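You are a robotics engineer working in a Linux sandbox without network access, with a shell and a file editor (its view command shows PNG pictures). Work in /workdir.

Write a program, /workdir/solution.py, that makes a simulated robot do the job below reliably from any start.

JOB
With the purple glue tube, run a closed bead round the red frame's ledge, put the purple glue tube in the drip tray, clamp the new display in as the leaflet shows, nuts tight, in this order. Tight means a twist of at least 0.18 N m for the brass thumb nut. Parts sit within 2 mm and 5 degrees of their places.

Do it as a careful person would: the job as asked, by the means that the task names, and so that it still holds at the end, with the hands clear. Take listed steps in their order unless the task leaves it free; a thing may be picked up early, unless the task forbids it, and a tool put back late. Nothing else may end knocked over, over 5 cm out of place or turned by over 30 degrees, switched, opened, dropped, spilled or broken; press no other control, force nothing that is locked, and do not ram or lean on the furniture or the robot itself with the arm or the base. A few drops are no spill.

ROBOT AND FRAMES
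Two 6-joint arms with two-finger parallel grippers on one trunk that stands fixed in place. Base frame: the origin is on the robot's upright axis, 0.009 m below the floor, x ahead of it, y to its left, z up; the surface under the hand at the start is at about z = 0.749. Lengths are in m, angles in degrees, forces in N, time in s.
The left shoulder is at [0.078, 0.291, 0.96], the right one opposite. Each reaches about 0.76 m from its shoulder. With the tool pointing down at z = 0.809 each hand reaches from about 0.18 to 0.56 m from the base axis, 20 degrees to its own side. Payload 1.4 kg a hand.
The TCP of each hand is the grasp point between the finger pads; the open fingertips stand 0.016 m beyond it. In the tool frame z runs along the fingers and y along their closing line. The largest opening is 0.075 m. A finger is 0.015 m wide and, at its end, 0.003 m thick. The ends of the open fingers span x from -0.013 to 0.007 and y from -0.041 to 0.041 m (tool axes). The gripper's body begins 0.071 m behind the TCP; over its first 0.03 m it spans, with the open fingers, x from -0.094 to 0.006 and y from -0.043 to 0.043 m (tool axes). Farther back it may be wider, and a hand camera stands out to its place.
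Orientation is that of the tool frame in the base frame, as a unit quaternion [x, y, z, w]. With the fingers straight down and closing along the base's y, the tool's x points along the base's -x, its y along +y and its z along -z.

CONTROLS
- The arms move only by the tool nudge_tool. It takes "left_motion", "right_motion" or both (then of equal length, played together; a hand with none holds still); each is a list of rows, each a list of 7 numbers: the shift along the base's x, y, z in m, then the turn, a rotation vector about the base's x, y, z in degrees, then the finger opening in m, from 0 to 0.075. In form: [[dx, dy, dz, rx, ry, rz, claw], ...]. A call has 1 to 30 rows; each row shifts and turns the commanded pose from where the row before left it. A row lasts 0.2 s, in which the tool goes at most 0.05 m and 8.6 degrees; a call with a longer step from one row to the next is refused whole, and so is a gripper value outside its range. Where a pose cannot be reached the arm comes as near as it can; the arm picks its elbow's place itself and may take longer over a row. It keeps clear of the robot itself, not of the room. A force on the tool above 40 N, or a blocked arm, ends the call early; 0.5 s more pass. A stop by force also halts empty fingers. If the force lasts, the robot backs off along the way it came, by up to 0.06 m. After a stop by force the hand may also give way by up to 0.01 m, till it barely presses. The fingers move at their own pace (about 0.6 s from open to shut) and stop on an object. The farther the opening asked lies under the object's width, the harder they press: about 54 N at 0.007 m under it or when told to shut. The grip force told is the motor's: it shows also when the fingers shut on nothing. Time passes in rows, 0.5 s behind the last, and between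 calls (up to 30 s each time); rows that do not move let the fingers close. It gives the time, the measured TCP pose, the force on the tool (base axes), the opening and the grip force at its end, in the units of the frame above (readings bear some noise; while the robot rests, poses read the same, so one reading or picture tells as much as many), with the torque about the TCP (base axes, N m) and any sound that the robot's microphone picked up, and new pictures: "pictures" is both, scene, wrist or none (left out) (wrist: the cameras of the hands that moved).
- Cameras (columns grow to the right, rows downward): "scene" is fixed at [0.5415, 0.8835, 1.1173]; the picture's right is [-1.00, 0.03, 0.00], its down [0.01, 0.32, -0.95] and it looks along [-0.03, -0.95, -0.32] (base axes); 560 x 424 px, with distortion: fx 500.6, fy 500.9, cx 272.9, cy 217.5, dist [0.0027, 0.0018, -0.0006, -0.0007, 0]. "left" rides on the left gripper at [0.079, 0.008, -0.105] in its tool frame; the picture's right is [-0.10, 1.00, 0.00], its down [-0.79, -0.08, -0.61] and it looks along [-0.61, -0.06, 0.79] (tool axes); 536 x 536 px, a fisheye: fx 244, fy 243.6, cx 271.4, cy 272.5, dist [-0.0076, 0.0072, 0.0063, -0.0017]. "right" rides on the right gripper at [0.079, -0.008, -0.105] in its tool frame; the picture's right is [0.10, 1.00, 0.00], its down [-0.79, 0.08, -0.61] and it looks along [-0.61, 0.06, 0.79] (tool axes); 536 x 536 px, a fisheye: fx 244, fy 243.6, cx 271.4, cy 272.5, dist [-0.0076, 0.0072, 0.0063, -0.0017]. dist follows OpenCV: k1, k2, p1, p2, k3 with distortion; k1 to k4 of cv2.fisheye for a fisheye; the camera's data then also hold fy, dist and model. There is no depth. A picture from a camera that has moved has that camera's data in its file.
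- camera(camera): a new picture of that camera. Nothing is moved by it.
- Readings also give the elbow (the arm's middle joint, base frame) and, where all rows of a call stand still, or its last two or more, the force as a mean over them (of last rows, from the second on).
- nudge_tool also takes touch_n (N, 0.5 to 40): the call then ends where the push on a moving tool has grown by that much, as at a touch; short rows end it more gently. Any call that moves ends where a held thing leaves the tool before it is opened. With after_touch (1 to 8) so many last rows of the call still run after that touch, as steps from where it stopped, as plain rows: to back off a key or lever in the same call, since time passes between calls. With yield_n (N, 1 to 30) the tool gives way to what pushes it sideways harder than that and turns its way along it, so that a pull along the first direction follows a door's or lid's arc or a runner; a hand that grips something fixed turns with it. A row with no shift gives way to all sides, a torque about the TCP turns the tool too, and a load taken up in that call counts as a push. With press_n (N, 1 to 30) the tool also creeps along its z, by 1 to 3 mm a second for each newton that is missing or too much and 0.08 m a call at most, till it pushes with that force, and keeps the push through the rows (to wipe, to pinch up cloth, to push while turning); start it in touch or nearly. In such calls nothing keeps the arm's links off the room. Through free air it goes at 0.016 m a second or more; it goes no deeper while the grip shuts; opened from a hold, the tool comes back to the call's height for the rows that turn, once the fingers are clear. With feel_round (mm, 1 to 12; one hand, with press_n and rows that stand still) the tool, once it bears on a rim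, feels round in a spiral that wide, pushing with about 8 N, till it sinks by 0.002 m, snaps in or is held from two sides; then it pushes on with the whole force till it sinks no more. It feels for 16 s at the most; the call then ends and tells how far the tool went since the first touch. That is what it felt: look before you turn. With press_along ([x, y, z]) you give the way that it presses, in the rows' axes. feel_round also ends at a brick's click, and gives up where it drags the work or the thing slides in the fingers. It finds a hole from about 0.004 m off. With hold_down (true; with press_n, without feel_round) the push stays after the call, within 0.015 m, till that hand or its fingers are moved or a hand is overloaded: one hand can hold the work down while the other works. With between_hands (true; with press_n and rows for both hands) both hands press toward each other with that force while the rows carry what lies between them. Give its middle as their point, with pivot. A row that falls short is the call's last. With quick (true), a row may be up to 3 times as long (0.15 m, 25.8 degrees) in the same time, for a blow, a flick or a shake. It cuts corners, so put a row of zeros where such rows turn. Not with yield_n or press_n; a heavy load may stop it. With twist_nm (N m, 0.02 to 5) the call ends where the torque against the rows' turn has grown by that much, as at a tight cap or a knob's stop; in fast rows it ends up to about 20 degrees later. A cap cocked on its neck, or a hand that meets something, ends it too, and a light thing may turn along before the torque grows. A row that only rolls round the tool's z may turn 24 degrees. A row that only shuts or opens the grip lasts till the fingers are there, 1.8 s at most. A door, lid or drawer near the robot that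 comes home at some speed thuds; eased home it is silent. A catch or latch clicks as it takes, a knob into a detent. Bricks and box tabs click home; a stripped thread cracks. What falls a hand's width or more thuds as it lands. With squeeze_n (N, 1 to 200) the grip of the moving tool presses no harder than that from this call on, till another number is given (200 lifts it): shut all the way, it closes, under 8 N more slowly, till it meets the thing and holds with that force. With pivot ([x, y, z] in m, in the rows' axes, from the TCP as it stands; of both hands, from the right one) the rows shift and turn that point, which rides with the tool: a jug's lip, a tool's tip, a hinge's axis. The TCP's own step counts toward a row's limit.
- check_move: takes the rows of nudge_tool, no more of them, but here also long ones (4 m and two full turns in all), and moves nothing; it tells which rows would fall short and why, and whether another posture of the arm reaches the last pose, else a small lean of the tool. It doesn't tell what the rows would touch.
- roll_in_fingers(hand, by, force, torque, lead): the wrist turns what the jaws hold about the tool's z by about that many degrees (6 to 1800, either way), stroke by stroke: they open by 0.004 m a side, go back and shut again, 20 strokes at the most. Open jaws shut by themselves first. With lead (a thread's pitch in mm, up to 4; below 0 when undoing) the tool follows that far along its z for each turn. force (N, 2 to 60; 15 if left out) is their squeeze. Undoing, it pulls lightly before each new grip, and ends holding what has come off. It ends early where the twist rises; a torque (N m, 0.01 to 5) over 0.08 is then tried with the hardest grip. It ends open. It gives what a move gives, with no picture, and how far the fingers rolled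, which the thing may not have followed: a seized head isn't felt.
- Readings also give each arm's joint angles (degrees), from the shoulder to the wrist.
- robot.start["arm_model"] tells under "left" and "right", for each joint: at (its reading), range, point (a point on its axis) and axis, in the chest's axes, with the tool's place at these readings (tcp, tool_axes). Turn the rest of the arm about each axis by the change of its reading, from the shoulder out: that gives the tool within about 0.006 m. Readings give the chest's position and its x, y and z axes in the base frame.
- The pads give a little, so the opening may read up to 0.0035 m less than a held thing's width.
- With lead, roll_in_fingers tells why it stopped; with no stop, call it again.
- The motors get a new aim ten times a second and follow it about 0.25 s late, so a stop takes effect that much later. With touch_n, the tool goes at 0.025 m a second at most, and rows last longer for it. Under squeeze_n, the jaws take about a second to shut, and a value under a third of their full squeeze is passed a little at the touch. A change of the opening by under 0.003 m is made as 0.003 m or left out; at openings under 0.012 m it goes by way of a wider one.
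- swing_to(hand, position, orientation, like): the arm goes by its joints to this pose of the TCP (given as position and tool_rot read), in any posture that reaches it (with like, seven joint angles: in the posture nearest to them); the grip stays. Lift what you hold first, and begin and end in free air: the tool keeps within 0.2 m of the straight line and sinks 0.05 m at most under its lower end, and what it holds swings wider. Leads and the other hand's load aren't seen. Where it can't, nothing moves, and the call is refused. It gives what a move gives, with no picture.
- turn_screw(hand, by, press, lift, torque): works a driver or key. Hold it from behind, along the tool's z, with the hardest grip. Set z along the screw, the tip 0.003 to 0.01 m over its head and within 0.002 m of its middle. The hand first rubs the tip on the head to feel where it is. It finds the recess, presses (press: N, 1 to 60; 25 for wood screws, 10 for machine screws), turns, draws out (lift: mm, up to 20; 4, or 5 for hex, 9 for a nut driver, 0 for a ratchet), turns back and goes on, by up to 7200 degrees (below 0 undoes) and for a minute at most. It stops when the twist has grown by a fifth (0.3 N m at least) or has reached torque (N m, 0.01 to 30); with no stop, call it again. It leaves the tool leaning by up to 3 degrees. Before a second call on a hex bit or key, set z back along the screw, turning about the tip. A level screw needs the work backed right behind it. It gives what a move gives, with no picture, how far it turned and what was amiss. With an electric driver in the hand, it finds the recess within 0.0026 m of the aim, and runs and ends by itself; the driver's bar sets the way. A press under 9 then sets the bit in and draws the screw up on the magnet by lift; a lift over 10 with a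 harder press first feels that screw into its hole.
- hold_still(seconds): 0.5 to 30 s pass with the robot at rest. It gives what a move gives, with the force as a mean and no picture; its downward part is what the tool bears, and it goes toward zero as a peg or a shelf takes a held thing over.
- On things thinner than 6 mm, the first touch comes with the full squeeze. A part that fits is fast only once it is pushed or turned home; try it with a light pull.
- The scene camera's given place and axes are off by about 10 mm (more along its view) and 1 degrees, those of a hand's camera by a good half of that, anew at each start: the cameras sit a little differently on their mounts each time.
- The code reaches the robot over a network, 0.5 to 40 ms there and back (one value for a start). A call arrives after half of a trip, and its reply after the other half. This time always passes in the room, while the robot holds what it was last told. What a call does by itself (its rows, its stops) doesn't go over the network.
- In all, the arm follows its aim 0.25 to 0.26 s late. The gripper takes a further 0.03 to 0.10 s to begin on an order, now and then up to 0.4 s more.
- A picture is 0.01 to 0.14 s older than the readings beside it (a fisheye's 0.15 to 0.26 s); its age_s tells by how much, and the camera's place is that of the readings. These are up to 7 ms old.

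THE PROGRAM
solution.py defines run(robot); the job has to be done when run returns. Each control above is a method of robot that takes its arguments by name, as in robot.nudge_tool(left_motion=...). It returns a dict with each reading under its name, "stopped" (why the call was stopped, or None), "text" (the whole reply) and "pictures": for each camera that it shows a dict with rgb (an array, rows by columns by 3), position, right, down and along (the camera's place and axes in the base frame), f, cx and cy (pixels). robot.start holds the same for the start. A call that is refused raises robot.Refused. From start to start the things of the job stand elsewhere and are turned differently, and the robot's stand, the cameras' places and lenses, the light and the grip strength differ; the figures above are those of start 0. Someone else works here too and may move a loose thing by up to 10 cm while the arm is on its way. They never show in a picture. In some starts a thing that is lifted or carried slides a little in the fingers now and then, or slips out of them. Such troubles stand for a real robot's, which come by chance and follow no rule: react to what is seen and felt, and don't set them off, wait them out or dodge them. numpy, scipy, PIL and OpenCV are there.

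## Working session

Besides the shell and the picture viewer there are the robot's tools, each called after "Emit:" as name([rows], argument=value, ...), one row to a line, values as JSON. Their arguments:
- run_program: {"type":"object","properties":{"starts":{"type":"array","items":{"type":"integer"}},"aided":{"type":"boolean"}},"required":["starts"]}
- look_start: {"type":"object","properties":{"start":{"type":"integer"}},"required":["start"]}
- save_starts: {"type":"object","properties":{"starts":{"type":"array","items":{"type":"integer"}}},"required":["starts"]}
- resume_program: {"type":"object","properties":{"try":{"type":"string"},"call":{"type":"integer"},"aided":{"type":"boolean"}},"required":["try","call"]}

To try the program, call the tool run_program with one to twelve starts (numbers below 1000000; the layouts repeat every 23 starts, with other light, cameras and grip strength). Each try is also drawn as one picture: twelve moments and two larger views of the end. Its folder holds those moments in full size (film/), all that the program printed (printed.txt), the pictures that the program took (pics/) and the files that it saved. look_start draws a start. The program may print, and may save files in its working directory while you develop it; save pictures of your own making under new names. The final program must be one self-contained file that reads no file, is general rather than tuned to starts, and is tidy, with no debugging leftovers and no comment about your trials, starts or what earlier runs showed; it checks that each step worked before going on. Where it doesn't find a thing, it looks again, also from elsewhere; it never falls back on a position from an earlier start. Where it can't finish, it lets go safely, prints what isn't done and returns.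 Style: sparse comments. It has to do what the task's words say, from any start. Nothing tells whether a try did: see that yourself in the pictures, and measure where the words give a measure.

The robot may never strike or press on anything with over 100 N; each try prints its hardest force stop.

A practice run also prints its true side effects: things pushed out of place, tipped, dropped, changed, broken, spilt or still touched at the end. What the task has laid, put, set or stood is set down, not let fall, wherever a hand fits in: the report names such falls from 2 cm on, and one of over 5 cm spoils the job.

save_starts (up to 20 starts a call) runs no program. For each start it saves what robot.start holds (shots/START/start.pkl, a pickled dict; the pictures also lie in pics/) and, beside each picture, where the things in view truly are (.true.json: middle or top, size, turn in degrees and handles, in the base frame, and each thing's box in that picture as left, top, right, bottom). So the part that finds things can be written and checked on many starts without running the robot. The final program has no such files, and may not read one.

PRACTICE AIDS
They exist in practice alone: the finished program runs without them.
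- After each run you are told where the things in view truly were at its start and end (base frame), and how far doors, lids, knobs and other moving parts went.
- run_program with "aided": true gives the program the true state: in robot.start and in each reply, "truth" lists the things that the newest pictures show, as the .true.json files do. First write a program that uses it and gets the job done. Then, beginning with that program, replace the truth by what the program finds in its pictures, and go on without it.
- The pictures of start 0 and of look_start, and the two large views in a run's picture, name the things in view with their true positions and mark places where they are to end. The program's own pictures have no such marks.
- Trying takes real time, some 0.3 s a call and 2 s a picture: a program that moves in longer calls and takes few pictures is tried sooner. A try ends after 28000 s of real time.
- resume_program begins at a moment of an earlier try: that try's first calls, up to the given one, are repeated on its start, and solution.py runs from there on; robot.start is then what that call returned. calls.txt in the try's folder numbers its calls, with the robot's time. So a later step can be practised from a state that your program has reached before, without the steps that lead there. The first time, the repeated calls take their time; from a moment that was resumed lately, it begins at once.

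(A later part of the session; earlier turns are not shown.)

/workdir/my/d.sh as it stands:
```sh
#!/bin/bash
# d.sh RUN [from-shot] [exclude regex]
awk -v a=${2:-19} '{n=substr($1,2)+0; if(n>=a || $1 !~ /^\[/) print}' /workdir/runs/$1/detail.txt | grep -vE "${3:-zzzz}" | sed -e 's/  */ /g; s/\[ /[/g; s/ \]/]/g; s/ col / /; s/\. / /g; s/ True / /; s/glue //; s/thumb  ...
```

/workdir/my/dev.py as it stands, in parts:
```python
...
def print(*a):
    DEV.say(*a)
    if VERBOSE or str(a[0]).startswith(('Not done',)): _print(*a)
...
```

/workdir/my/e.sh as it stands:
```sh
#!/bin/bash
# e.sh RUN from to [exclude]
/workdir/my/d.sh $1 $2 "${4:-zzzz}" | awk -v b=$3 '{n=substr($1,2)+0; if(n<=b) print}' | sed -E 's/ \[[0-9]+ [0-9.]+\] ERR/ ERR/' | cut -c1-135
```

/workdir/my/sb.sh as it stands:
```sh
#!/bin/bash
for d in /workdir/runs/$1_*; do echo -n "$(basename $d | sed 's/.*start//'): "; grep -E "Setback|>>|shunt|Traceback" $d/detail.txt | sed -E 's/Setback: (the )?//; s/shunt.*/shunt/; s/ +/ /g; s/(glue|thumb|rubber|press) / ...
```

Emit:
run_program(starts=[69,73,85,87,70,72,75,76,77,78,79,81], aided=true)

```text
start 69: the program ran to its end; ended at 2896 s after 2244 calls; force stops 0; side effects: none; picture: runs/047_start69/film.png
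truly, at the start (base frame, m): purple glue tube middle [0.619, 0.012, 0.825], turned 13.0 degrees; red frame middle [0.506, 0.077, 0.751], turned 174.0 degrees; drip top [0.692, 0.205, 0.74], turned -94.0 degrees; new display middle [0.476, 0.345, 0.749], turned 170.0 degrees; rubber press pad middle [0.58, 0.328, 0.753], turned -100.0 degrees; clear press plate middle [0.507, -0.112, 0.766], turned 179.0 degrees; brass thumb nut middle [0.481, 0.203, 0.745], turned -50.0 degrees; brass thumb nut middle [0.707, 0.045, 0.743], turned -76.0 degrees; brass thumb nut middle [0.333, -0.117, 0.743], turned 22.0 degrees; brass thumb nut middle [0.5, -0.32, 0.743], turned -46.0 degrees; cleaning caddy middle [0.361, -0.456, 0.753], turned -96.0 degrees; yellow lens brush middle [0.47, -0.467, 0.788], turned -96.0 degrees; teal mister middle [0.489, -0.388, 0.79], turned -96.0 degrees; orange squeegee middle [0.473, -0.543, 0.767], turned -76.0 degrees; display rest middle [0.525, 0.337, 0.742], turned -100.0 degrees; red dust blower middle [0.581, -0.468, 0.795], turned -96.0 degrees
truly, at the end (base frame, m): purple glue tube middle [0.692, 0.206, 0.751], turned -6.0 degrees; red frame middle [0.505, 0.077, 0.751], turned 174.0 degrees; drip top [0.692, 0.205, 0.74], turned -94.0 degrees; new display middle [0.505, 0.077, 0.754], turned 174.0 degrees; rubber press pad middle [0.505, 0.078, 0.759], turned 84.0 degrees; clear press plate middle [0.505, 0.077, 0.78], turned -96.0 degrees; brass thumb nut middle [0.562, 0.138, 0.779], turned 10.0 degrees; brass thumb nut middle [0.707, 0.045, 0.743], turned -76.0 degrees; brass thumb nut middle [0.449, 0.017, 0.779], turned 160.0 degrees; brass thumb nut middle [0.549, 0.007, 0.779], turned 79.0 degrees; glue stand middle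 [0.619, 0.012, 0.767], turned -77.0 degrees; drip tray middle [0.692, 0.205, 0.745], turned -94.0 degrees; leaflet middle [0.878, 0.071, 0.868], turned -100.0 degrees; cleaning caddy middle [0.361, -0.456, 0.753], turned -96.0 degrees; clamp rest middle [0.497, -0.158, 0.742], turned -96.0 degrees; yellow lens brush middle [0.47, -0.467, 0.788], turned -96.0 degrees
CRASH TypeError("unsupported operand type(s) for -: 'float' and 'NoneType'")
0:83.4 1:1033.1 2:1071.3 3:1380.0 4:1478.5 5:1604.0 6:1717.7 7:1919.4 8:2002.9 9:2179.3 10:2336.3 11:2565.7 pics 418 cpu 214

start 73: the program ran to its end; ended at 3124 s after 2342 calls; force stops 0; side effects: none; picture: runs/047_start73/film.png
truly, at the start (base frame, m): purple glue tube middle [0.542, 0.018, 0.825], turned -1.0 degrees; red frame middle [0.394, 0.083, 0.752], turned 176.0 degrees; drip top [0.555, 0.297, 0.74], turned -101.0 degrees; new display middle [0.313, 0.338, 0.749], turned 163.0 degrees; rubber press pad middle [0.414, 0.308, 0.753], turned -107.0 degrees; clear press plate middle [0.535, -0.144, 0.762], turned -100.0 degrees; brass thumb nut middle [0.3, 0.103, 0.743], turned 19.0 degrees; brass thumb nut middle [0.25, 0.117, 0.743], turned -174.0 degrees; brass thumb nut middle [0.293, -0.069, 0.749], turned 95.0 degrees; brass thumb nut middle [0.461, -0.297, 0.743], turned 115.0 degrees; yellow lens brush middle [0.379, -0.462, 0.789], turned -94.0 degrees; teal mister middle [0.394, -0.383, 0.791], turned -94.0 degrees; cleaning caddy middle [0.269, -0.455, 0.753], turned -94.0 degrees; orange squeegee middle [0.384, -0.538, 0.767], turned -74.0 degrees; red dust blower middle [0.49, -0.459, 0.795], turned -94.0 degrees; blue swab tube middle [0.495, -0.374, 0.777], turned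 -94.0 degrees
truly, at the end (base frame, m): purple glue tube middle [0.547, 0.308, 0.751], turned -30.0 degrees; red frame middle [0.395, 0.084, 0.752], turned 176.0 degrees; drip top [0.555, 0.297, 0.74], turned -101.0 degrees; new display middle [0.395, 0.083, 0.754], turned 176.0 degrees; rubber press pad middle [0.395, 0.083, 0.759], turned 86.0 degrees; clear press plate middle [0.394, 0.083, 0.781], turned -94.0 degrees; brass thumb nut middle [0.448, 0.146, 0.778], turned 51.0 degrees; brass thumb nut middle [0.44, 0.014, 0.778], turned 128.0 degrees; brass thumb nut middle [0.34, 0.02, 0.778], turned -130.0 degrees; brass thumb nut middle [0.348, 0.152, 0.778], turned -164.0 degrees; yellow lens brush middle [0.379, -0.462, 0.789], turned -94.0 degrees; cleaning caddy middle [0.269, -0.455, 0.753], turned -94.0 degrees; teal mister middle [0.394, -0.383, 0.791], turned -94.0 degrees; orange squeegee middle [0.384, -0.538, 0.767], turned -74.0 degrees; display rest middle [0.361, 0.324, 0.743], turned -107.0 degrees; red dust blower middle [0.49, -0.459, 0.795], turned -94.0 degrees
0:96.6 1:985.1 2:1021.1 3:1139.4 4:1225.8 5:1387.4 6:1477.0 7:1655.1 8:1747.2 9:1919.9 10:2021.8 11:2215.2 12:2398.1 13:2572.4 14:3120.8 pics 398 cpu 181

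start 85: the program ran to its end; ended at 1884 s after 1570 calls; force stops 7, the hardest at 45 N; side effects: sc swabs tipped; sc swabs was pushed out of place; picture: runs/047_start85/film.png
truly, at the start (base frame, m): purple glue tube middle [0.547, -0.188, 0.839], turned -22.0 degrees; red frame middle [0.382, -0.085, 0.765], turned 175.0 degrees; drip top [0.583, 0.002, 0.754], turned -109.0 degrees; new display middle [0.338, 0.155, 0.763], turned -176.0 degrees; rubber press pad middle [0.443, 0.161, 0.767], turned -86.0 degrees; clear press plate middle [0.388, -0.309, 0.78], turned -99.0 degrees; brass thumb nut middle [0.299, -0.159, 0.759], turned -27.0 degrees; brass thumb nut middle [0.328, -0.447, 0.757], turned 145.0 degrees; brass thumb nut middle [0.576, -0.294, 0.757], turned 139.0 degrees; brass thumb nut middle [0.269, -0.281, 0.763], turned 30.0 degrees; clamp rest middle [0.333, -0.301, 0.756], turned -99.0 degrees; display rest middle [0.388, 0.158, 0.756], turned -86.0 degrees; glue stand middle [0.547, -0.188, 0.781], turned -112.0 degrees; teal mister middle [0.369, -0.55, 0.804], turned -95.0 degrees; blue swab tube middle [0.47, -0.545, 0.791], turned -95.0 degrees; drip tray middle [0.583, 0.002, 0.759], turned -109.0 degrees
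truly, at the end (base frame, m): purple glue tube middle [0.581, -0.012, 0.765], turned -9.0 degrees; red frame middle [0.383, -0.085, 0.765], turned 175.0 degrees; drip top [0.583, 0.001, 0.754], turned -109.0 degrees; new display middle [0.383, -0.084, 0.767], turned 175.0 degrees; rubber press pad middle [0.388, -0.082, 0.773], turned -94.0 degrees; clear press plate middle [0.383, -0.084, 0.794], turned -95.0 degrees; brass thumb nut middle [0.297, -0.161, 0.759], turned -36.0 degrees; brass thumb nut middle [0.328, -0.447, 0.757], turned 145.0 degrees; brass thumb nut middle [0.576, -0.294, 0.757], turned 139.0 degrees; brass thumb nut middle [0.269, -0.281, 0.763], turned 30.0 degrees; teal mister middle [0.368, -0.551, 0.804], turned -96.0 degrees; yellow lens brush middle [0.351, -0.629, 0.802], turned -95.0 degrees; clamp rest middle [0.333, -0.301, 0.756], turned -99.0 degrees; cleaning caddy middle [0.242, -0.619, 0.767], turned -95.0 degrees; blue swab tube middle [0.463, -0.501, 0.761], turned 156.0 degrees; red dust blower middle [0.462, -0.629, 0.809], turned -95.0 degrees
Not done: thumb nut 1 onto its stud
0:95.6 1:966.4 2:1002.7 3:1109.1 4:1170.9 5:1365.7 6:1878.5 pics 319 cpu 137

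start 87: the program ran to its end; ended at 605 s after 462 calls; force stops 0; side effects: none; picture: runs/047_start87/film.png
truly, at the start (base frame, m): purple glue tube middle [0.626, -0.12, 0.834], turned -45.0 degrees; red frame middle [0.48, -0.039, 0.761], turned 174.0 degrees; drip top [0.668, 0.141, 0.749], turned -93.0 degrees; new display middle [0.423, 0.176, 0.758], turned 177.0 degrees; rubber press pad middle [0.528, 0.17, 0.762], turned -93.0 degrees; clear press plate middle [0.586, -0.299, 0.773], turned 155.0 degrees; brass thumb nut middle [0.404, -0.026, 0.755], turned -98.0 degrees; brass thumb nut middle [0.393, -0.405, 0.752], turned -114.0 degrees; brass thumb nut middle [0.443, -0.184, 0.758], turned 100.0 degrees; brass thumb nut middle [0.351, -0.052, 0.752], turned -55.0 degrees; display rest middle [0.473, 0.173, 0.752], turned -93.0 degrees; clamp rest middle [0.47, -0.274, 0.752], turned -96.0 degrees; glue stand middle [0.626, -0.12, 0.776], turned -135.0 degrees
truly, at the end (base frame, m): purple glue tube middle [0.608, -0.102, 0.844], turned -30.0 degrees; red frame middle [0.48, -0.039, 0.761], turned 174.0 degrees; drip top [0.668, 0.141, 0.749], turned -93.0 degrees; new display middle [0.423, 0.176, 0.758], turned 177.0 degrees; rubber press pad middle [0.528, 0.17, 0.762], turned -93.0 degrees; clear press plate middle [0.586, -0.299, 0.773], turned 155.0 degrees; brass thumb nut middle [0.404, -0.026, 0.755], turned -98.0 degrees; brass thumb nut middle [0.393, -0.405, 0.752], turned -114.0 degrees; brass thumb nut middle [0.443, -0.184, 0.758], turned 100.0 degrees; brass thumb nut middle [0.351, -0.052, 0.752], turned -55.0 degrees; cleaning caddy middle [0.334, -0.571, 0.762], turned -96.0 degrees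; teal mister middle [0.461, -0.504, 0.8], turned -96.0 degrees; yellow lens brush middle [0.443, -0.583, 0.798], turned -96.0 degrees; orange squeegee middle [0.445, -0.659, 0.776], turned -76.0 degrees; blue swab tube middle [0.562, -0.5, 0.786], turned -96.0 degrees; red dust blower middle [0.553, -0.585, 0.804], turned -96.0 degrees
Not done: the bead of glue
0:90.0 1:596.6 pics 134 cpu 52

start 70: the program ran to its end; ended at 3392 s after 2496 calls; force stops 0; side effects: none; picture: runs/047_start70/film.png
truly, at the start (base frame, m): purple glue tube middle [0.59, -0.012, 0.828], turned 0.0 degrees; red frame middle [0.446, -0.007, 0.754], turned 175.0 degrees; drip top [0.631, 0.168, 0.742], turned -95.0 degrees; new display middle [0.383, 0.225, 0.752], turned -172.0 degrees; rubber press pad middle [0.487, 0.24, 0.755], turned -82.0 degrees; clear press plate middle [0.521, -0.238, 0.769], turned -47.0 degrees; brass thumb nut middle [0.304, -0.279, 0.751], turned -144.0 degrees; brass thumb nut middle [0.334, -0.046, 0.745], turned 102.0 degrees; brass thumb nut middle [0.486, -0.397, 0.745], turned 94.0 degrees; brass thumb nut middle [0.265, -0.22, 0.745], turned -9.0 degrees; display rest middle [0.432, 0.232, 0.745], turned -82.0 degrees; clamp rest middle [0.441, -0.243, 0.745], turned -95.0 degrees; glue stand middle [0.59, -0.012, 0.769], turned -90.0 degrees; drip tray middle [0.631, 0.168, 0.747], turned -95.0 degrees; teal mister middle [0.437, -0.473, 0.793], turned -95.0 degrees
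truly, at the end (base frame, m): purple glue tube middle [0.629, 0.164, 0.753], turned 7.0 degrees; red frame middle [0.446, -0.007, 0.754], turned 175.0 degrees; drip top [0.63, 0.168, 0.742], turned -95.0 degrees; new display middle [0.445, -0.006, 0.756], turned 175.0 degrees; rubber press pad middle [0.446, -0.007, 0.762], turned -94.0 degrees; clear press plate middle [0.446, -0.006, 0.783], turned -95.0 degrees; brass thumb nut middle [0.49, -0.077, 0.78], turned 80.0 degrees; brass thumb nut middle [0.501, 0.055, 0.78], turned 61.0 degrees; brass thumb nut middle [0.401, 0.063, 0.781], turned -71.0 degrees; brass thumb nut middle [0.39, -0.069, 0.781], turned -142.0 degrees; cleaning caddy middle [0.311, -0.543, 0.755], turned -95.0 degrees; teal mister middle [0.437, -0.473, 0.793], turned -95.0 degrees; yellow lens brush middle [0.421, -0.552, 0.791], turned -95.0 degrees; orange squeegee middle [0.425, -0.628, 0.769], turned -75.0 degrees; blue swab tube middle [0.538, -0.466, 0.779], turned -95.0 degrees; red dust blower middle [0.531, -0.551, 0.797], turned -95.0 degrees
0:89.6 1:1135.4 2:1170.6 3:1254.1 4:1471.2 5:1692.8 6:1778.3 7:1962.1 8:2042.6 9:2221.4 10:2309.8 11:2492.9 12:2598.0 13:2775.4 14:3386.0 pics 387 cpu 184

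start 72: the program ran to its end; ended at 3921 s after 2943 calls; force stops 0; side effects: none; picture: runs/047_start72/film.png
truly, at the start (base frame, m): purple glue tube middle [0.665, 0.082, 0.839], turned -24.0 degrees; red frame middle [0.531, 0.088, 0.766], turned -177.0 degrees; drip top [0.713, 0.29, 0.754], turned -96.0 degrees; new display middle [0.428, 0.31, 0.763], turned -168.0 degrees; rubber press pad middle [0.531, 0.332, 0.767], turned -78.0 degrees; clear press plate middle [0.692, -0.13, 0.777], turned -16.0 degrees; brass thumb nut middle [0.407, 0.129, 0.757], turned -9.0 degrees; brass thumb nut middle [0.407, -0.213, 0.757], turned -142.0 degrees; brass thumb nut middle [0.426, -0.004, 0.757], turned 71.0 degrees; brass thumb nut middle [0.418, -0.307, 0.757], turned -141.0 degrees; display rest middle [0.477, 0.321, 0.756], turned -78.0 degrees; clamp rest middle [0.557, -0.146, 0.756], turned -87.0 degrees
truly, at the end (base frame, m): purple glue tube middle [0.716, 0.292, 0.765], turned -3.0 degrees; red frame middle [0.531, 0.088, 0.766], turned -177.0 degrees; drip top [0.713, 0.29, 0.754], turned -96.0 degrees; new display middle [0.531, 0.087, 0.768], turned -178.0 degrees; rubber press pad middle [0.531, 0.088, 0.773], turned -87.0 degrees; clear press plate middle [0.531, 0.089, 0.795], turned 93.0 degrees; brass thumb nut middle [0.578, 0.156, 0.792], turned 47.0 degrees; brass thumb nut middle [0.584, 0.024, 0.792], turned -162.0 degrees; brass thumb nut middle [0.484, 0.02, 0.792], turned 103.0 degrees; brass thumb nut middle [0.479, 0.152, 0.792], turned -169.0 degrees; cleaning caddy middle [0.465, -0.46, 0.767], turned -87.0 degrees; display rest middle [0.477, 0.32, 0.756], turned -78.0 degrees; yellow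 lens brush middle [0.575, -0.456, 0.802], turned -87.0 degrees; teal mister middle [0.582, -0.375, 0.804], turned -87.0 degrees; blue port board middle [0.565, 0.619, 0.765], turned -87.0 degrees; orange squeegee middle [0.588, -0.53, 0.781], turned -67.0 degrees
0:97.7 1:1114.1 2:1154.2 3:1252.8 4:1355.6 5:1496.1 6:1578.0 7:1799.2 8:1903.8 9:2090.4 10:2428.4 11:2683.7 12:2847.8 13:3035.7 14:3916.9 pics 436 cpu 183

start 75: the program ran to its end; ended at 2976 s after 2183 calls; force stops 0; side effects: none; picture: runs/047_start75/film.png
truly, at the start (base frame, m): purple glue tube middle [0.545, 0.046, 0.838], turned 1.0 degrees; red frame middle [0.386, 0.044, 0.765], turned -179.0 degrees; drip top [0.548, 0.248, 0.753], turned -88.0 degrees; new display middle [0.305, 0.302, 0.762], turned -176.0 degrees; rubber press pad middle [0.41, 0.309, 0.766], turned -86.0 degrees; clear press plate middle [0.455, -0.274, 0.774], turned -3.0 degrees; brass thumb nut middle [0.555, -0.069, 0.756], turned -13.0 degrees; brass thumb nut middle [0.294, -0.002, 0.756], turned 131.0 degrees; brass thumb nut middle [0.437, -0.092, 0.762], turned 39.0 degrees; brass thumb nut middle [0.337, -0.341, 0.756], turned 2.0 degrees; clamp rest middle [0.378, -0.182, 0.756], turned -86.0 degrees; display rest middle [0.355, 0.305, 0.756], turned -86.0 degrees; glue stand middle [0.545, 0.046, 0.78], turned -89.0 degrees; drip tray middle [0.548, 0.248, 0.758], turned -88.0 degrees; teal mister middle [0.428, -0.42, 0.804], turned -89.0 degrees
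truly, at the end (base frame, m): purple glue tube middle [0.544, 0.255, 0.764], turned -13.0 degrees; red frame middle [0.387, 0.044, 0.765], turned -178.0 degrees; drip top [0.548, 0.248, 0.753], turned -88.0 degrees; new display middle [0.387, 0.044, 0.767], turned -179.0 degrees; rubber press pad middle [0.386, 0.044, 0.772], turned -88.0 degrees; clear press plate middle [0.387, 0.043, 0.794], turned 92.0 degrees; brass thumb nut middle [0.438, -0.021, 0.791], turned -20.0 degrees; brass thumb nut middle [0.435, 0.111, 0.791], turned -24.0 degrees; brass thumb nut middle [0.338, -0.024, 0.791], turned 34.0 degrees; brass thumb nut middle [0.335, 0.108, 0.791], turned 133.0 degrees; yellow lens brush middle [0.42, -0.501, 0.802], turned -89.0 degrees; teal mister middle [0.428, -0.42, 0.804], turned -89.0 degrees; cleaning caddy middle [0.31, -0.503, 0.766], turned -89.0 degrees; orange squeegee middle [0.432, -0.575, 0.78], turned -69.0 degrees; display rest middle [0.355, 0.305, 0.756], turned -86.0 degrees; blue swab tube middle [0.528, -0.403, 0.79], turned -89.0 degrees
0:99.5 1:960.2 2:1000.2 3:1078.5 4:1144.5 5:1334.3 6:1438.1 7:1612.5 8:1701.5 9:1877.0 10:1969.7 11:2149.9 12:2270.6 13:2461.3 14:2971.0 pics 373 cpu 179

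start 76: the program ran to its end; ended at 3379 s after 2509 calls; force stops 0; side effects: none; picture: runs/047_start76/film.png
truly, at the start (base frame, m): purple glue tube middle [0.639, -0.089, 0.828], turned -32.0 degrees; red frame middle [0.492, -0.054, 0.754], turned 174.0 degrees; drip top [0.687, 0.172, 0.742], turned -93.0 degrees; new display middle [0.447, 0.21, 0.752], turned 168.0 degrees; rubber press pad middle [0.55, 0.188, 0.755], turned -102.0 degrees; clear press plate middle [0.579, -0.314, 0.769], turned -23.0 degrees; brass thumb nut middle [0.378, -0.002, 0.745], turned -128.0 degrees; brass thumb nut middle [0.371, -0.094, 0.745], turned 12.0 degrees; brass thumb nut middle [0.37, -0.381, 0.751], turned 73.0 degrees; brass thumb nut middle [0.41, -0.412, 0.746], turned -161.0 degrees; display rest middle [0.496, 0.199, 0.745], turned -102.0 degrees; clamp rest middle [0.497, -0.325, 0.745], turned -99.0 degrees; glue stand middle [0.639, -0.089, 0.769], turned -122.0 degrees; drip tray middle [0.687, 0.172, 0.747], turned -93.0 degrees
truly, at the end (base frame, m): purple glue tube middle [0.69, 0.191, 0.753], turned -15.0 degrees; red frame middle [0.491, -0.053, 0.754], turned 174.0 degrees; drip top [0.687, 0.172, 0.742], turned -93.0 degrees; new display middle [0.491, -0.054, 0.756], turned 174.0 degrees; rubber press pad middle [0.492, -0.053, 0.762], turned -96.0 degrees; clear press plate middle [0.493, -0.053, 0.783], turned 84.0 degrees; brass thumb nut middle [0.548, 0.007, 0.78], turned -172.0 degrees; brass thumb nut middle [0.436, -0.115, 0.781], turned -6.0 degrees; brass thumb nut middle [0.535, -0.124, 0.78], turned 136.0 degrees; brass thumb nut middle [0.448, 0.017, 0.781], turned -88.0 degrees; cleaning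 caddy middle [0.35, -0.587, 0.755], turned -96.0 degrees; teal mister middle [0.477, -0.519, 0.793], turned -96.0 degrees; yellow lens brush middle [0.459, -0.598, 0.791], turned -96.0 degrees; clamp rest middle [0.497, -0.325, 0.745], turned -99.0 degrees; orange squeegee middle [0.462, -0.674, 0.769], turned -76.0 degrees; blue swab tube middle [0.578, -0.514, 0.779], turned -96.0 degrees
0:87.7 1:1062.7 2:1097.9 3:1215.9 4:1292.6 5:1422.8 6:1521.9 7:1759.2 8:1845.8 9:2010.0 10:2096.2 11:2279.7 12:2390.1 13:2572.9 14:3373.3 pics 387 cpu 169

start 77: the program ran to its end; ended at 3764 s after 2810 calls; force stops 0; side effects: none; picture: runs/047_start77/film.png
truly, at the start (base frame, m): purple glue tube middle [0.709, 0.163, 0.82], turned -28.0 degrees; red frame middle [0.528, 0.149, 0.746], turned -177.0 degrees; drip top [0.698, 0.374, 0.735], turned -83.0 degrees; new display middle [0.449, 0.4, 0.744], turned 175.0 degrees; rubber press pad middle [0.553, 0.391, 0.748], turned -95.0 degrees; clear press plate middle [0.685, -0.05, 0.756], turned -176.0 degrees; brass thumb nut middle [0.384, 0.22, 0.738], turned -153.0 degrees; brass thumb nut middle [0.54, -0.134, 0.744], turned -44.0 degrees; brass thumb nut middle [0.453, 0.055, 0.738], turned -116.0 degrees; brass thumb nut middle [0.524, -0.243, 0.738], turned 36.0 degrees; cleaning caddy middle [0.466, -0.4, 0.748], turned -87.0 degrees; display rest middle [0.499, 0.396, 0.737], turned -95.0 degrees; yellow lens brush middle [0.576, -0.394, 0.783], turned -87.0 degrees; teal mister middle [0.582, -0.314, 0.785], turned -87.0 degrees; orange squeegee middle [0.59, -0.468, 0.762], turned -67.0 degrees; red dust blower middle [0.685, -0.378, 0.79], turned -87.0 degrees
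truly, at the end (base frame, m): purple glue tube middle [0.685, 0.374, 0.746], turned 12.0 degrees; red frame middle [0.527, 0.149, 0.746], turned -177.0 degrees; drip top [0.695, 0.373, 0.735], turned -83.0 degrees; new display middle [0.527, 0.15, 0.748], turned -177.0 degrees; rubber press pad middle [0.528, 0.15, 0.754], turned 93.0 degrees; clear press plate middle [0.528, 0.149, 0.775], turned 93.0 degrees; brass thumb nut middle [0.574, 0.218, 0.773], turned -157.0 degrees; brass thumb nut middle [0.581, 0.086, 0.773], turned 19.0 degrees; brass thumb nut middle [0.481, 0.081, 0.773], turned 104.0 degrees; brass thumb nut middle [0.474, 0.213, 0.773], turned -43.0 degrees; cleaning caddy middle [0.466, -0.4, 0.748], turned -87.0 degrees; yellow lens brush middle [0.576, -0.394, 0.783], turned -87.0 degrees; orange squeegee middle [0.59, -0.468, 0.762], turned -67.0 degrees; teal mister middle [0.583, -0.313, 0.785], turned -87.0 degrees; display rest middle [0.499, 0.396, 0.737], turned -95.0 degrees; red dust blower middle [0.685, -0.378, 0.79], turned -87.0 degrees
0:86.8 1:963.6 2:1001.2 3:1081.1 4:1158.8 5:1397.6 6:1500.3 7:1710.7 8:1868.7 9:2049.2 10:2298.8 11:2539.7 12:2704.8 13:2872.5 14:3759.3 pics 407 cpu 207

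start 78: the program ran to its end; ended at 3357 s after 2481 calls; force stops 0; side effects: none; picture: runs/047_start78/film.png
truly, at the start (base frame, m): purple glue tube middle [0.552, -0.051, 0.837], turned -33.0 degrees; red frame middle [0.432, -0.032, 0.764], turned 180.0 degrees; drip top [0.603, 0.196, 0.752], turned -96.0 degrees; new display middle [0.364, 0.206, 0.762], turned -178.0 degrees; rubber press pad middle [0.469, 0.209, 0.765], turned -88.0 degrees; clear press plate middle [0.519, -0.345, 0.776], turned -122.0 degrees; brass thumb nut middle [0.282, -0.022, 0.755], turned 50.0 degrees; brass thumb nut middle [0.288, -0.157, 0.755], turned 56.0 degrees; brass thumb nut middle [0.343, -0.096, 0.755], turned -27.0 degrees; brass thumb nut middle [0.544, -0.138, 0.755], turned 45.0 degrees; display rest middle [0.414, 0.207, 0.755], turned -88.0 degrees; clamp rest middle [0.447, -0.267, 0.755], turned -90.0 degrees; glue stand middle [0.552, -0.051, 0.779], turned -123.0 degrees; drip tray middle [0.603, 0.196, 0.757], turned -96.0 degrees; teal mister middle [0.461, -0.497, 0.803], turned -90.0 degrees
truly, at the end (base frame, m): purple glue tube middle [0.599, 0.2, 0.763], turned -11.0 degrees; red frame middle [0.432, -0.032, 0.764], turned 180.0 degrees; drip top [0.603, 0.196, 0.752], turned -96.0 degrees; new display middle [0.432, -0.031, 0.766], turned -180.0 degrees; rubber press pad middle [0.433, -0.032, 0.771], turned -90.0 degrees; clear press plate middle [0.432, -0.031, 0.793], turned -90.0 degrees; brass thumb nut middle [0.382, 0.034, 0.791], turned 37.0 degrees; brass thumb nut middle [0.482, -0.098, 0.79], turned -74.0 degrees; brass thumb nut middle [0.382, -0.098, 0.791], turned -100.0 degrees; brass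 thumb nut middle [0.482, 0.034, 0.79], turned 35.0 degrees; cleaning caddy middle [0.341, -0.576, 0.765], turned -90.0 degrees; teal mister middle [0.461, -0.497, 0.803], turned -90.0 degrees; yellow lens brush middle [0.451, -0.577, 0.801], turned -90.0 degrees; clamp rest middle [0.447, -0.267, 0.755], turned -90.0 degrees; display rest middle [0.414, 0.207, 0.755], turned -88.0 degrees; orange squeegee middle [0.461, -0.652, 0.779], turned -70.0 degrees
0:91.6 1:1021.0 2:1062.7 3:1167.0 4:1251.1 5:1584.5 6:1692.1 7:1886.6 8:2011.9 9:2185.7 10:2301.8 11:2490.5 12:2592.5 13:2774.4 14:3352.9 pics 416 cpu 204

start 79: the program ran to its end; ended at 3232 s after 2394 calls; force stops 0; side effects: none; picture: runs/047_start79/film.png
truly, at the start (base frame, m): purple glue tube middle [0.628, 0.057, 0.839], turned -14.0 degrees; red frame middle [0.473, 0.112, 0.766], turned -176.0 degrees; drip top [0.63, 0.31, 0.754], turned -88.0 degrees; new display middle [0.392, 0.338, 0.763], turned -165.0 degrees; rubber press pad middle [0.493, 0.365, 0.767], turned -75.0 degrees; clear press plate middle [0.611, -0.19, 0.775], turned -84.0 degrees; brass thumb nut middle [0.486, -0.027, 0.763], turned -135.0 degrees; brass thumb nut middle [0.477, -0.134, 0.763], turned -28.0 degrees; brass thumb nut middle [0.391, -0.067, 0.763], turned 97.0 degrees; brass thumb nut middle [0.386, 0.02, 0.757], turned 166.0 degrees; cleaning caddy middle [0.425, -0.438, 0.767], turned -86.0 degrees; display rest middle [0.44, 0.351, 0.756], turned -75.0 degrees; yellow lens brush middle [0.535, -0.429, 0.802], turned -86.0 degrees; teal mister middle [0.539, -0.349, 0.804], turned -86.0 degrees; orange squeegee middle [0.551, -0.503, 0.781], turned -66.0 degrees; drip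 tray middle [0.63, 0.31, 0.759], turned -88.0 degrees
truly, at the end (base frame, m): purple glue tube middle [0.61, 0.301, 0.765], turned -172.0 degrees; red frame middle [0.473, 0.113, 0.766], turned -176.0 degrees; drip top [0.627, 0.308, 0.754], turned -89.0 degrees; new display middle [0.472, 0.113, 0.768], turned -176.0 degrees; rubber press pad middle [0.473, 0.113, 0.773], turned -85.0 degrees; clear press plate middle [0.474, 0.113, 0.795], turned -86.0 degrees; brass thumb nut middle [0.429, 0.043, 0.792], turned -151.0 degrees; brass thumb nut middle [0.418, 0.174, 0.792], turned -79.0 degrees; brass thumb nut middle [0.528, 0.05, 0.792], turned 96.0 degrees; brass thumb nut middle [0.518, 0.182, 0.792], turned 8.0 degrees; cleaning caddy middle [0.425, -0.438, 0.767], turned -86.0 degrees; yellow lens brush middle [0.535, -0.429, 0.802], turned -86.0 degrees; display rest middle [0.44, 0.351, 0.756], turned -75.0 degrees; teal mister middle [0.539, -0.349, 0.804], turned -86.0 degrees; orange squeegee middle [0.551, -0.503, 0.781], turned -66.0 degrees; red dust blower middle [0.644, -0.411, 0.809], turned -86.0 degrees
0:97.0 1:996.9 2:1040.0 3:1205.7 4:1280.2 5:1476.0 6:1573.0 7:1748.2 8:1845.5 9:2025.0 10:2158.6 11:2357.4 12:2458.5 13:2636.1 14:3228.2 pics 405 cpu 180

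start 81: the program ran to its end; ended at 4148 s after 2965 calls; force stops 0; side effects: none; picture: runs/047_start81/film.png
truly, at the start (base frame, m): purple glue tube middle [0.706, 0.037, 0.834], turned 16.0 degrees; red frame middle [0.508, 0.063, 0.761], turned 173.0 degrees; drip top [0.694, 0.295, 0.749], turned 87.0 degrees; new display middle [0.451, 0.308, 0.759], turned 170.0 degrees; rubber press pad middle [0.555, 0.291, 0.762], turned -100.0 degrees; clear press plate middle [0.647, -0.187, 0.771], turned 144.0 degrees; brass thumb nut middle [0.421, 0.055, 0.752], turned 1.0 degrees; brass thumb nut middle [0.341, -0.039, 0.752], turned 144.0 degrees; brass thumb nut middle [0.404, -0.231, 0.758], turned -87.0 degrees; brass thumb nut middle [0.521, -0.308, 0.752], turned 93.0 degrees; cleaning caddy middle [0.357, -0.468, 0.762], turned -97.0 degrees; yellow lens brush middle [0.466, -0.481, 0.798], turned -97.0 degrees; teal mister middle [0.485, -0.402, 0.8], turned -97.0 degrees; display rest middle [0.5, 0.3, 0.752], turned -100.0 degrees; orange squeegee middle [0.467, -0.556, 0.776], turned -77.0 degrees; red dust blower middle [0.576, -0.483, 0.804], turned -97.0 degrees
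truly, at the end (base frame, m): purple glue tube middle [0.697, 0.294, 0.76], turned 7.0 degrees; red frame middle [0.508, 0.063, 0.761], turned 174.0 degrees; drip top [0.694, 0.295, 0.749], turned 87.0 degrees; new display middle [0.508, 0.062, 0.763], turned 174.0 degrees; rubber press pad middle [0.508, 0.063, 0.768], turned 84.0 degrees; clear press plate middle [0.509, 0.064, 0.79], turned -97.0 degrees; brass thumb nut middle [0.565, 0.123, 0.787], turned 14.0 degrees; brass thumb nut middle [0.451, 0.003, 0.787], turned 164.0 degrees; brass thumb nut middle [0.55, -0.008, 0.787], turned -169.0 degrees; brass thumb nut middle [0.466, 0.134, 0.787], turned 164.0 degrees; cleaning caddy middle [0.357, -0.468, 0.762], turned -97.0 degrees; teal mister middle [0.485, -0.402, 0.8], turned -97.0 degrees; orange squeegee middle [0.467, -0.556, 0.776], turned -77.0 degrees; red dust blower middle [0.576, -0.483, 0.804], turned -97.0 degrees; display rest middle [0.501, 0.3, 0.752], turned -100.0 degrees; blue swab tube middle [0.586, -0.399, 0.786], turned -97.0 degrees
0:91.2 1:1214.1 2:1247.5 3:1422.6 4:1569.6 5:1739.9 6:1848.6 7:2054.4 8:2173.5 9:2364.8 10:2866.3 11:3131.3 12:3291.0 13:3475.7 14:4142.6 pics 436 cpu 258
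```

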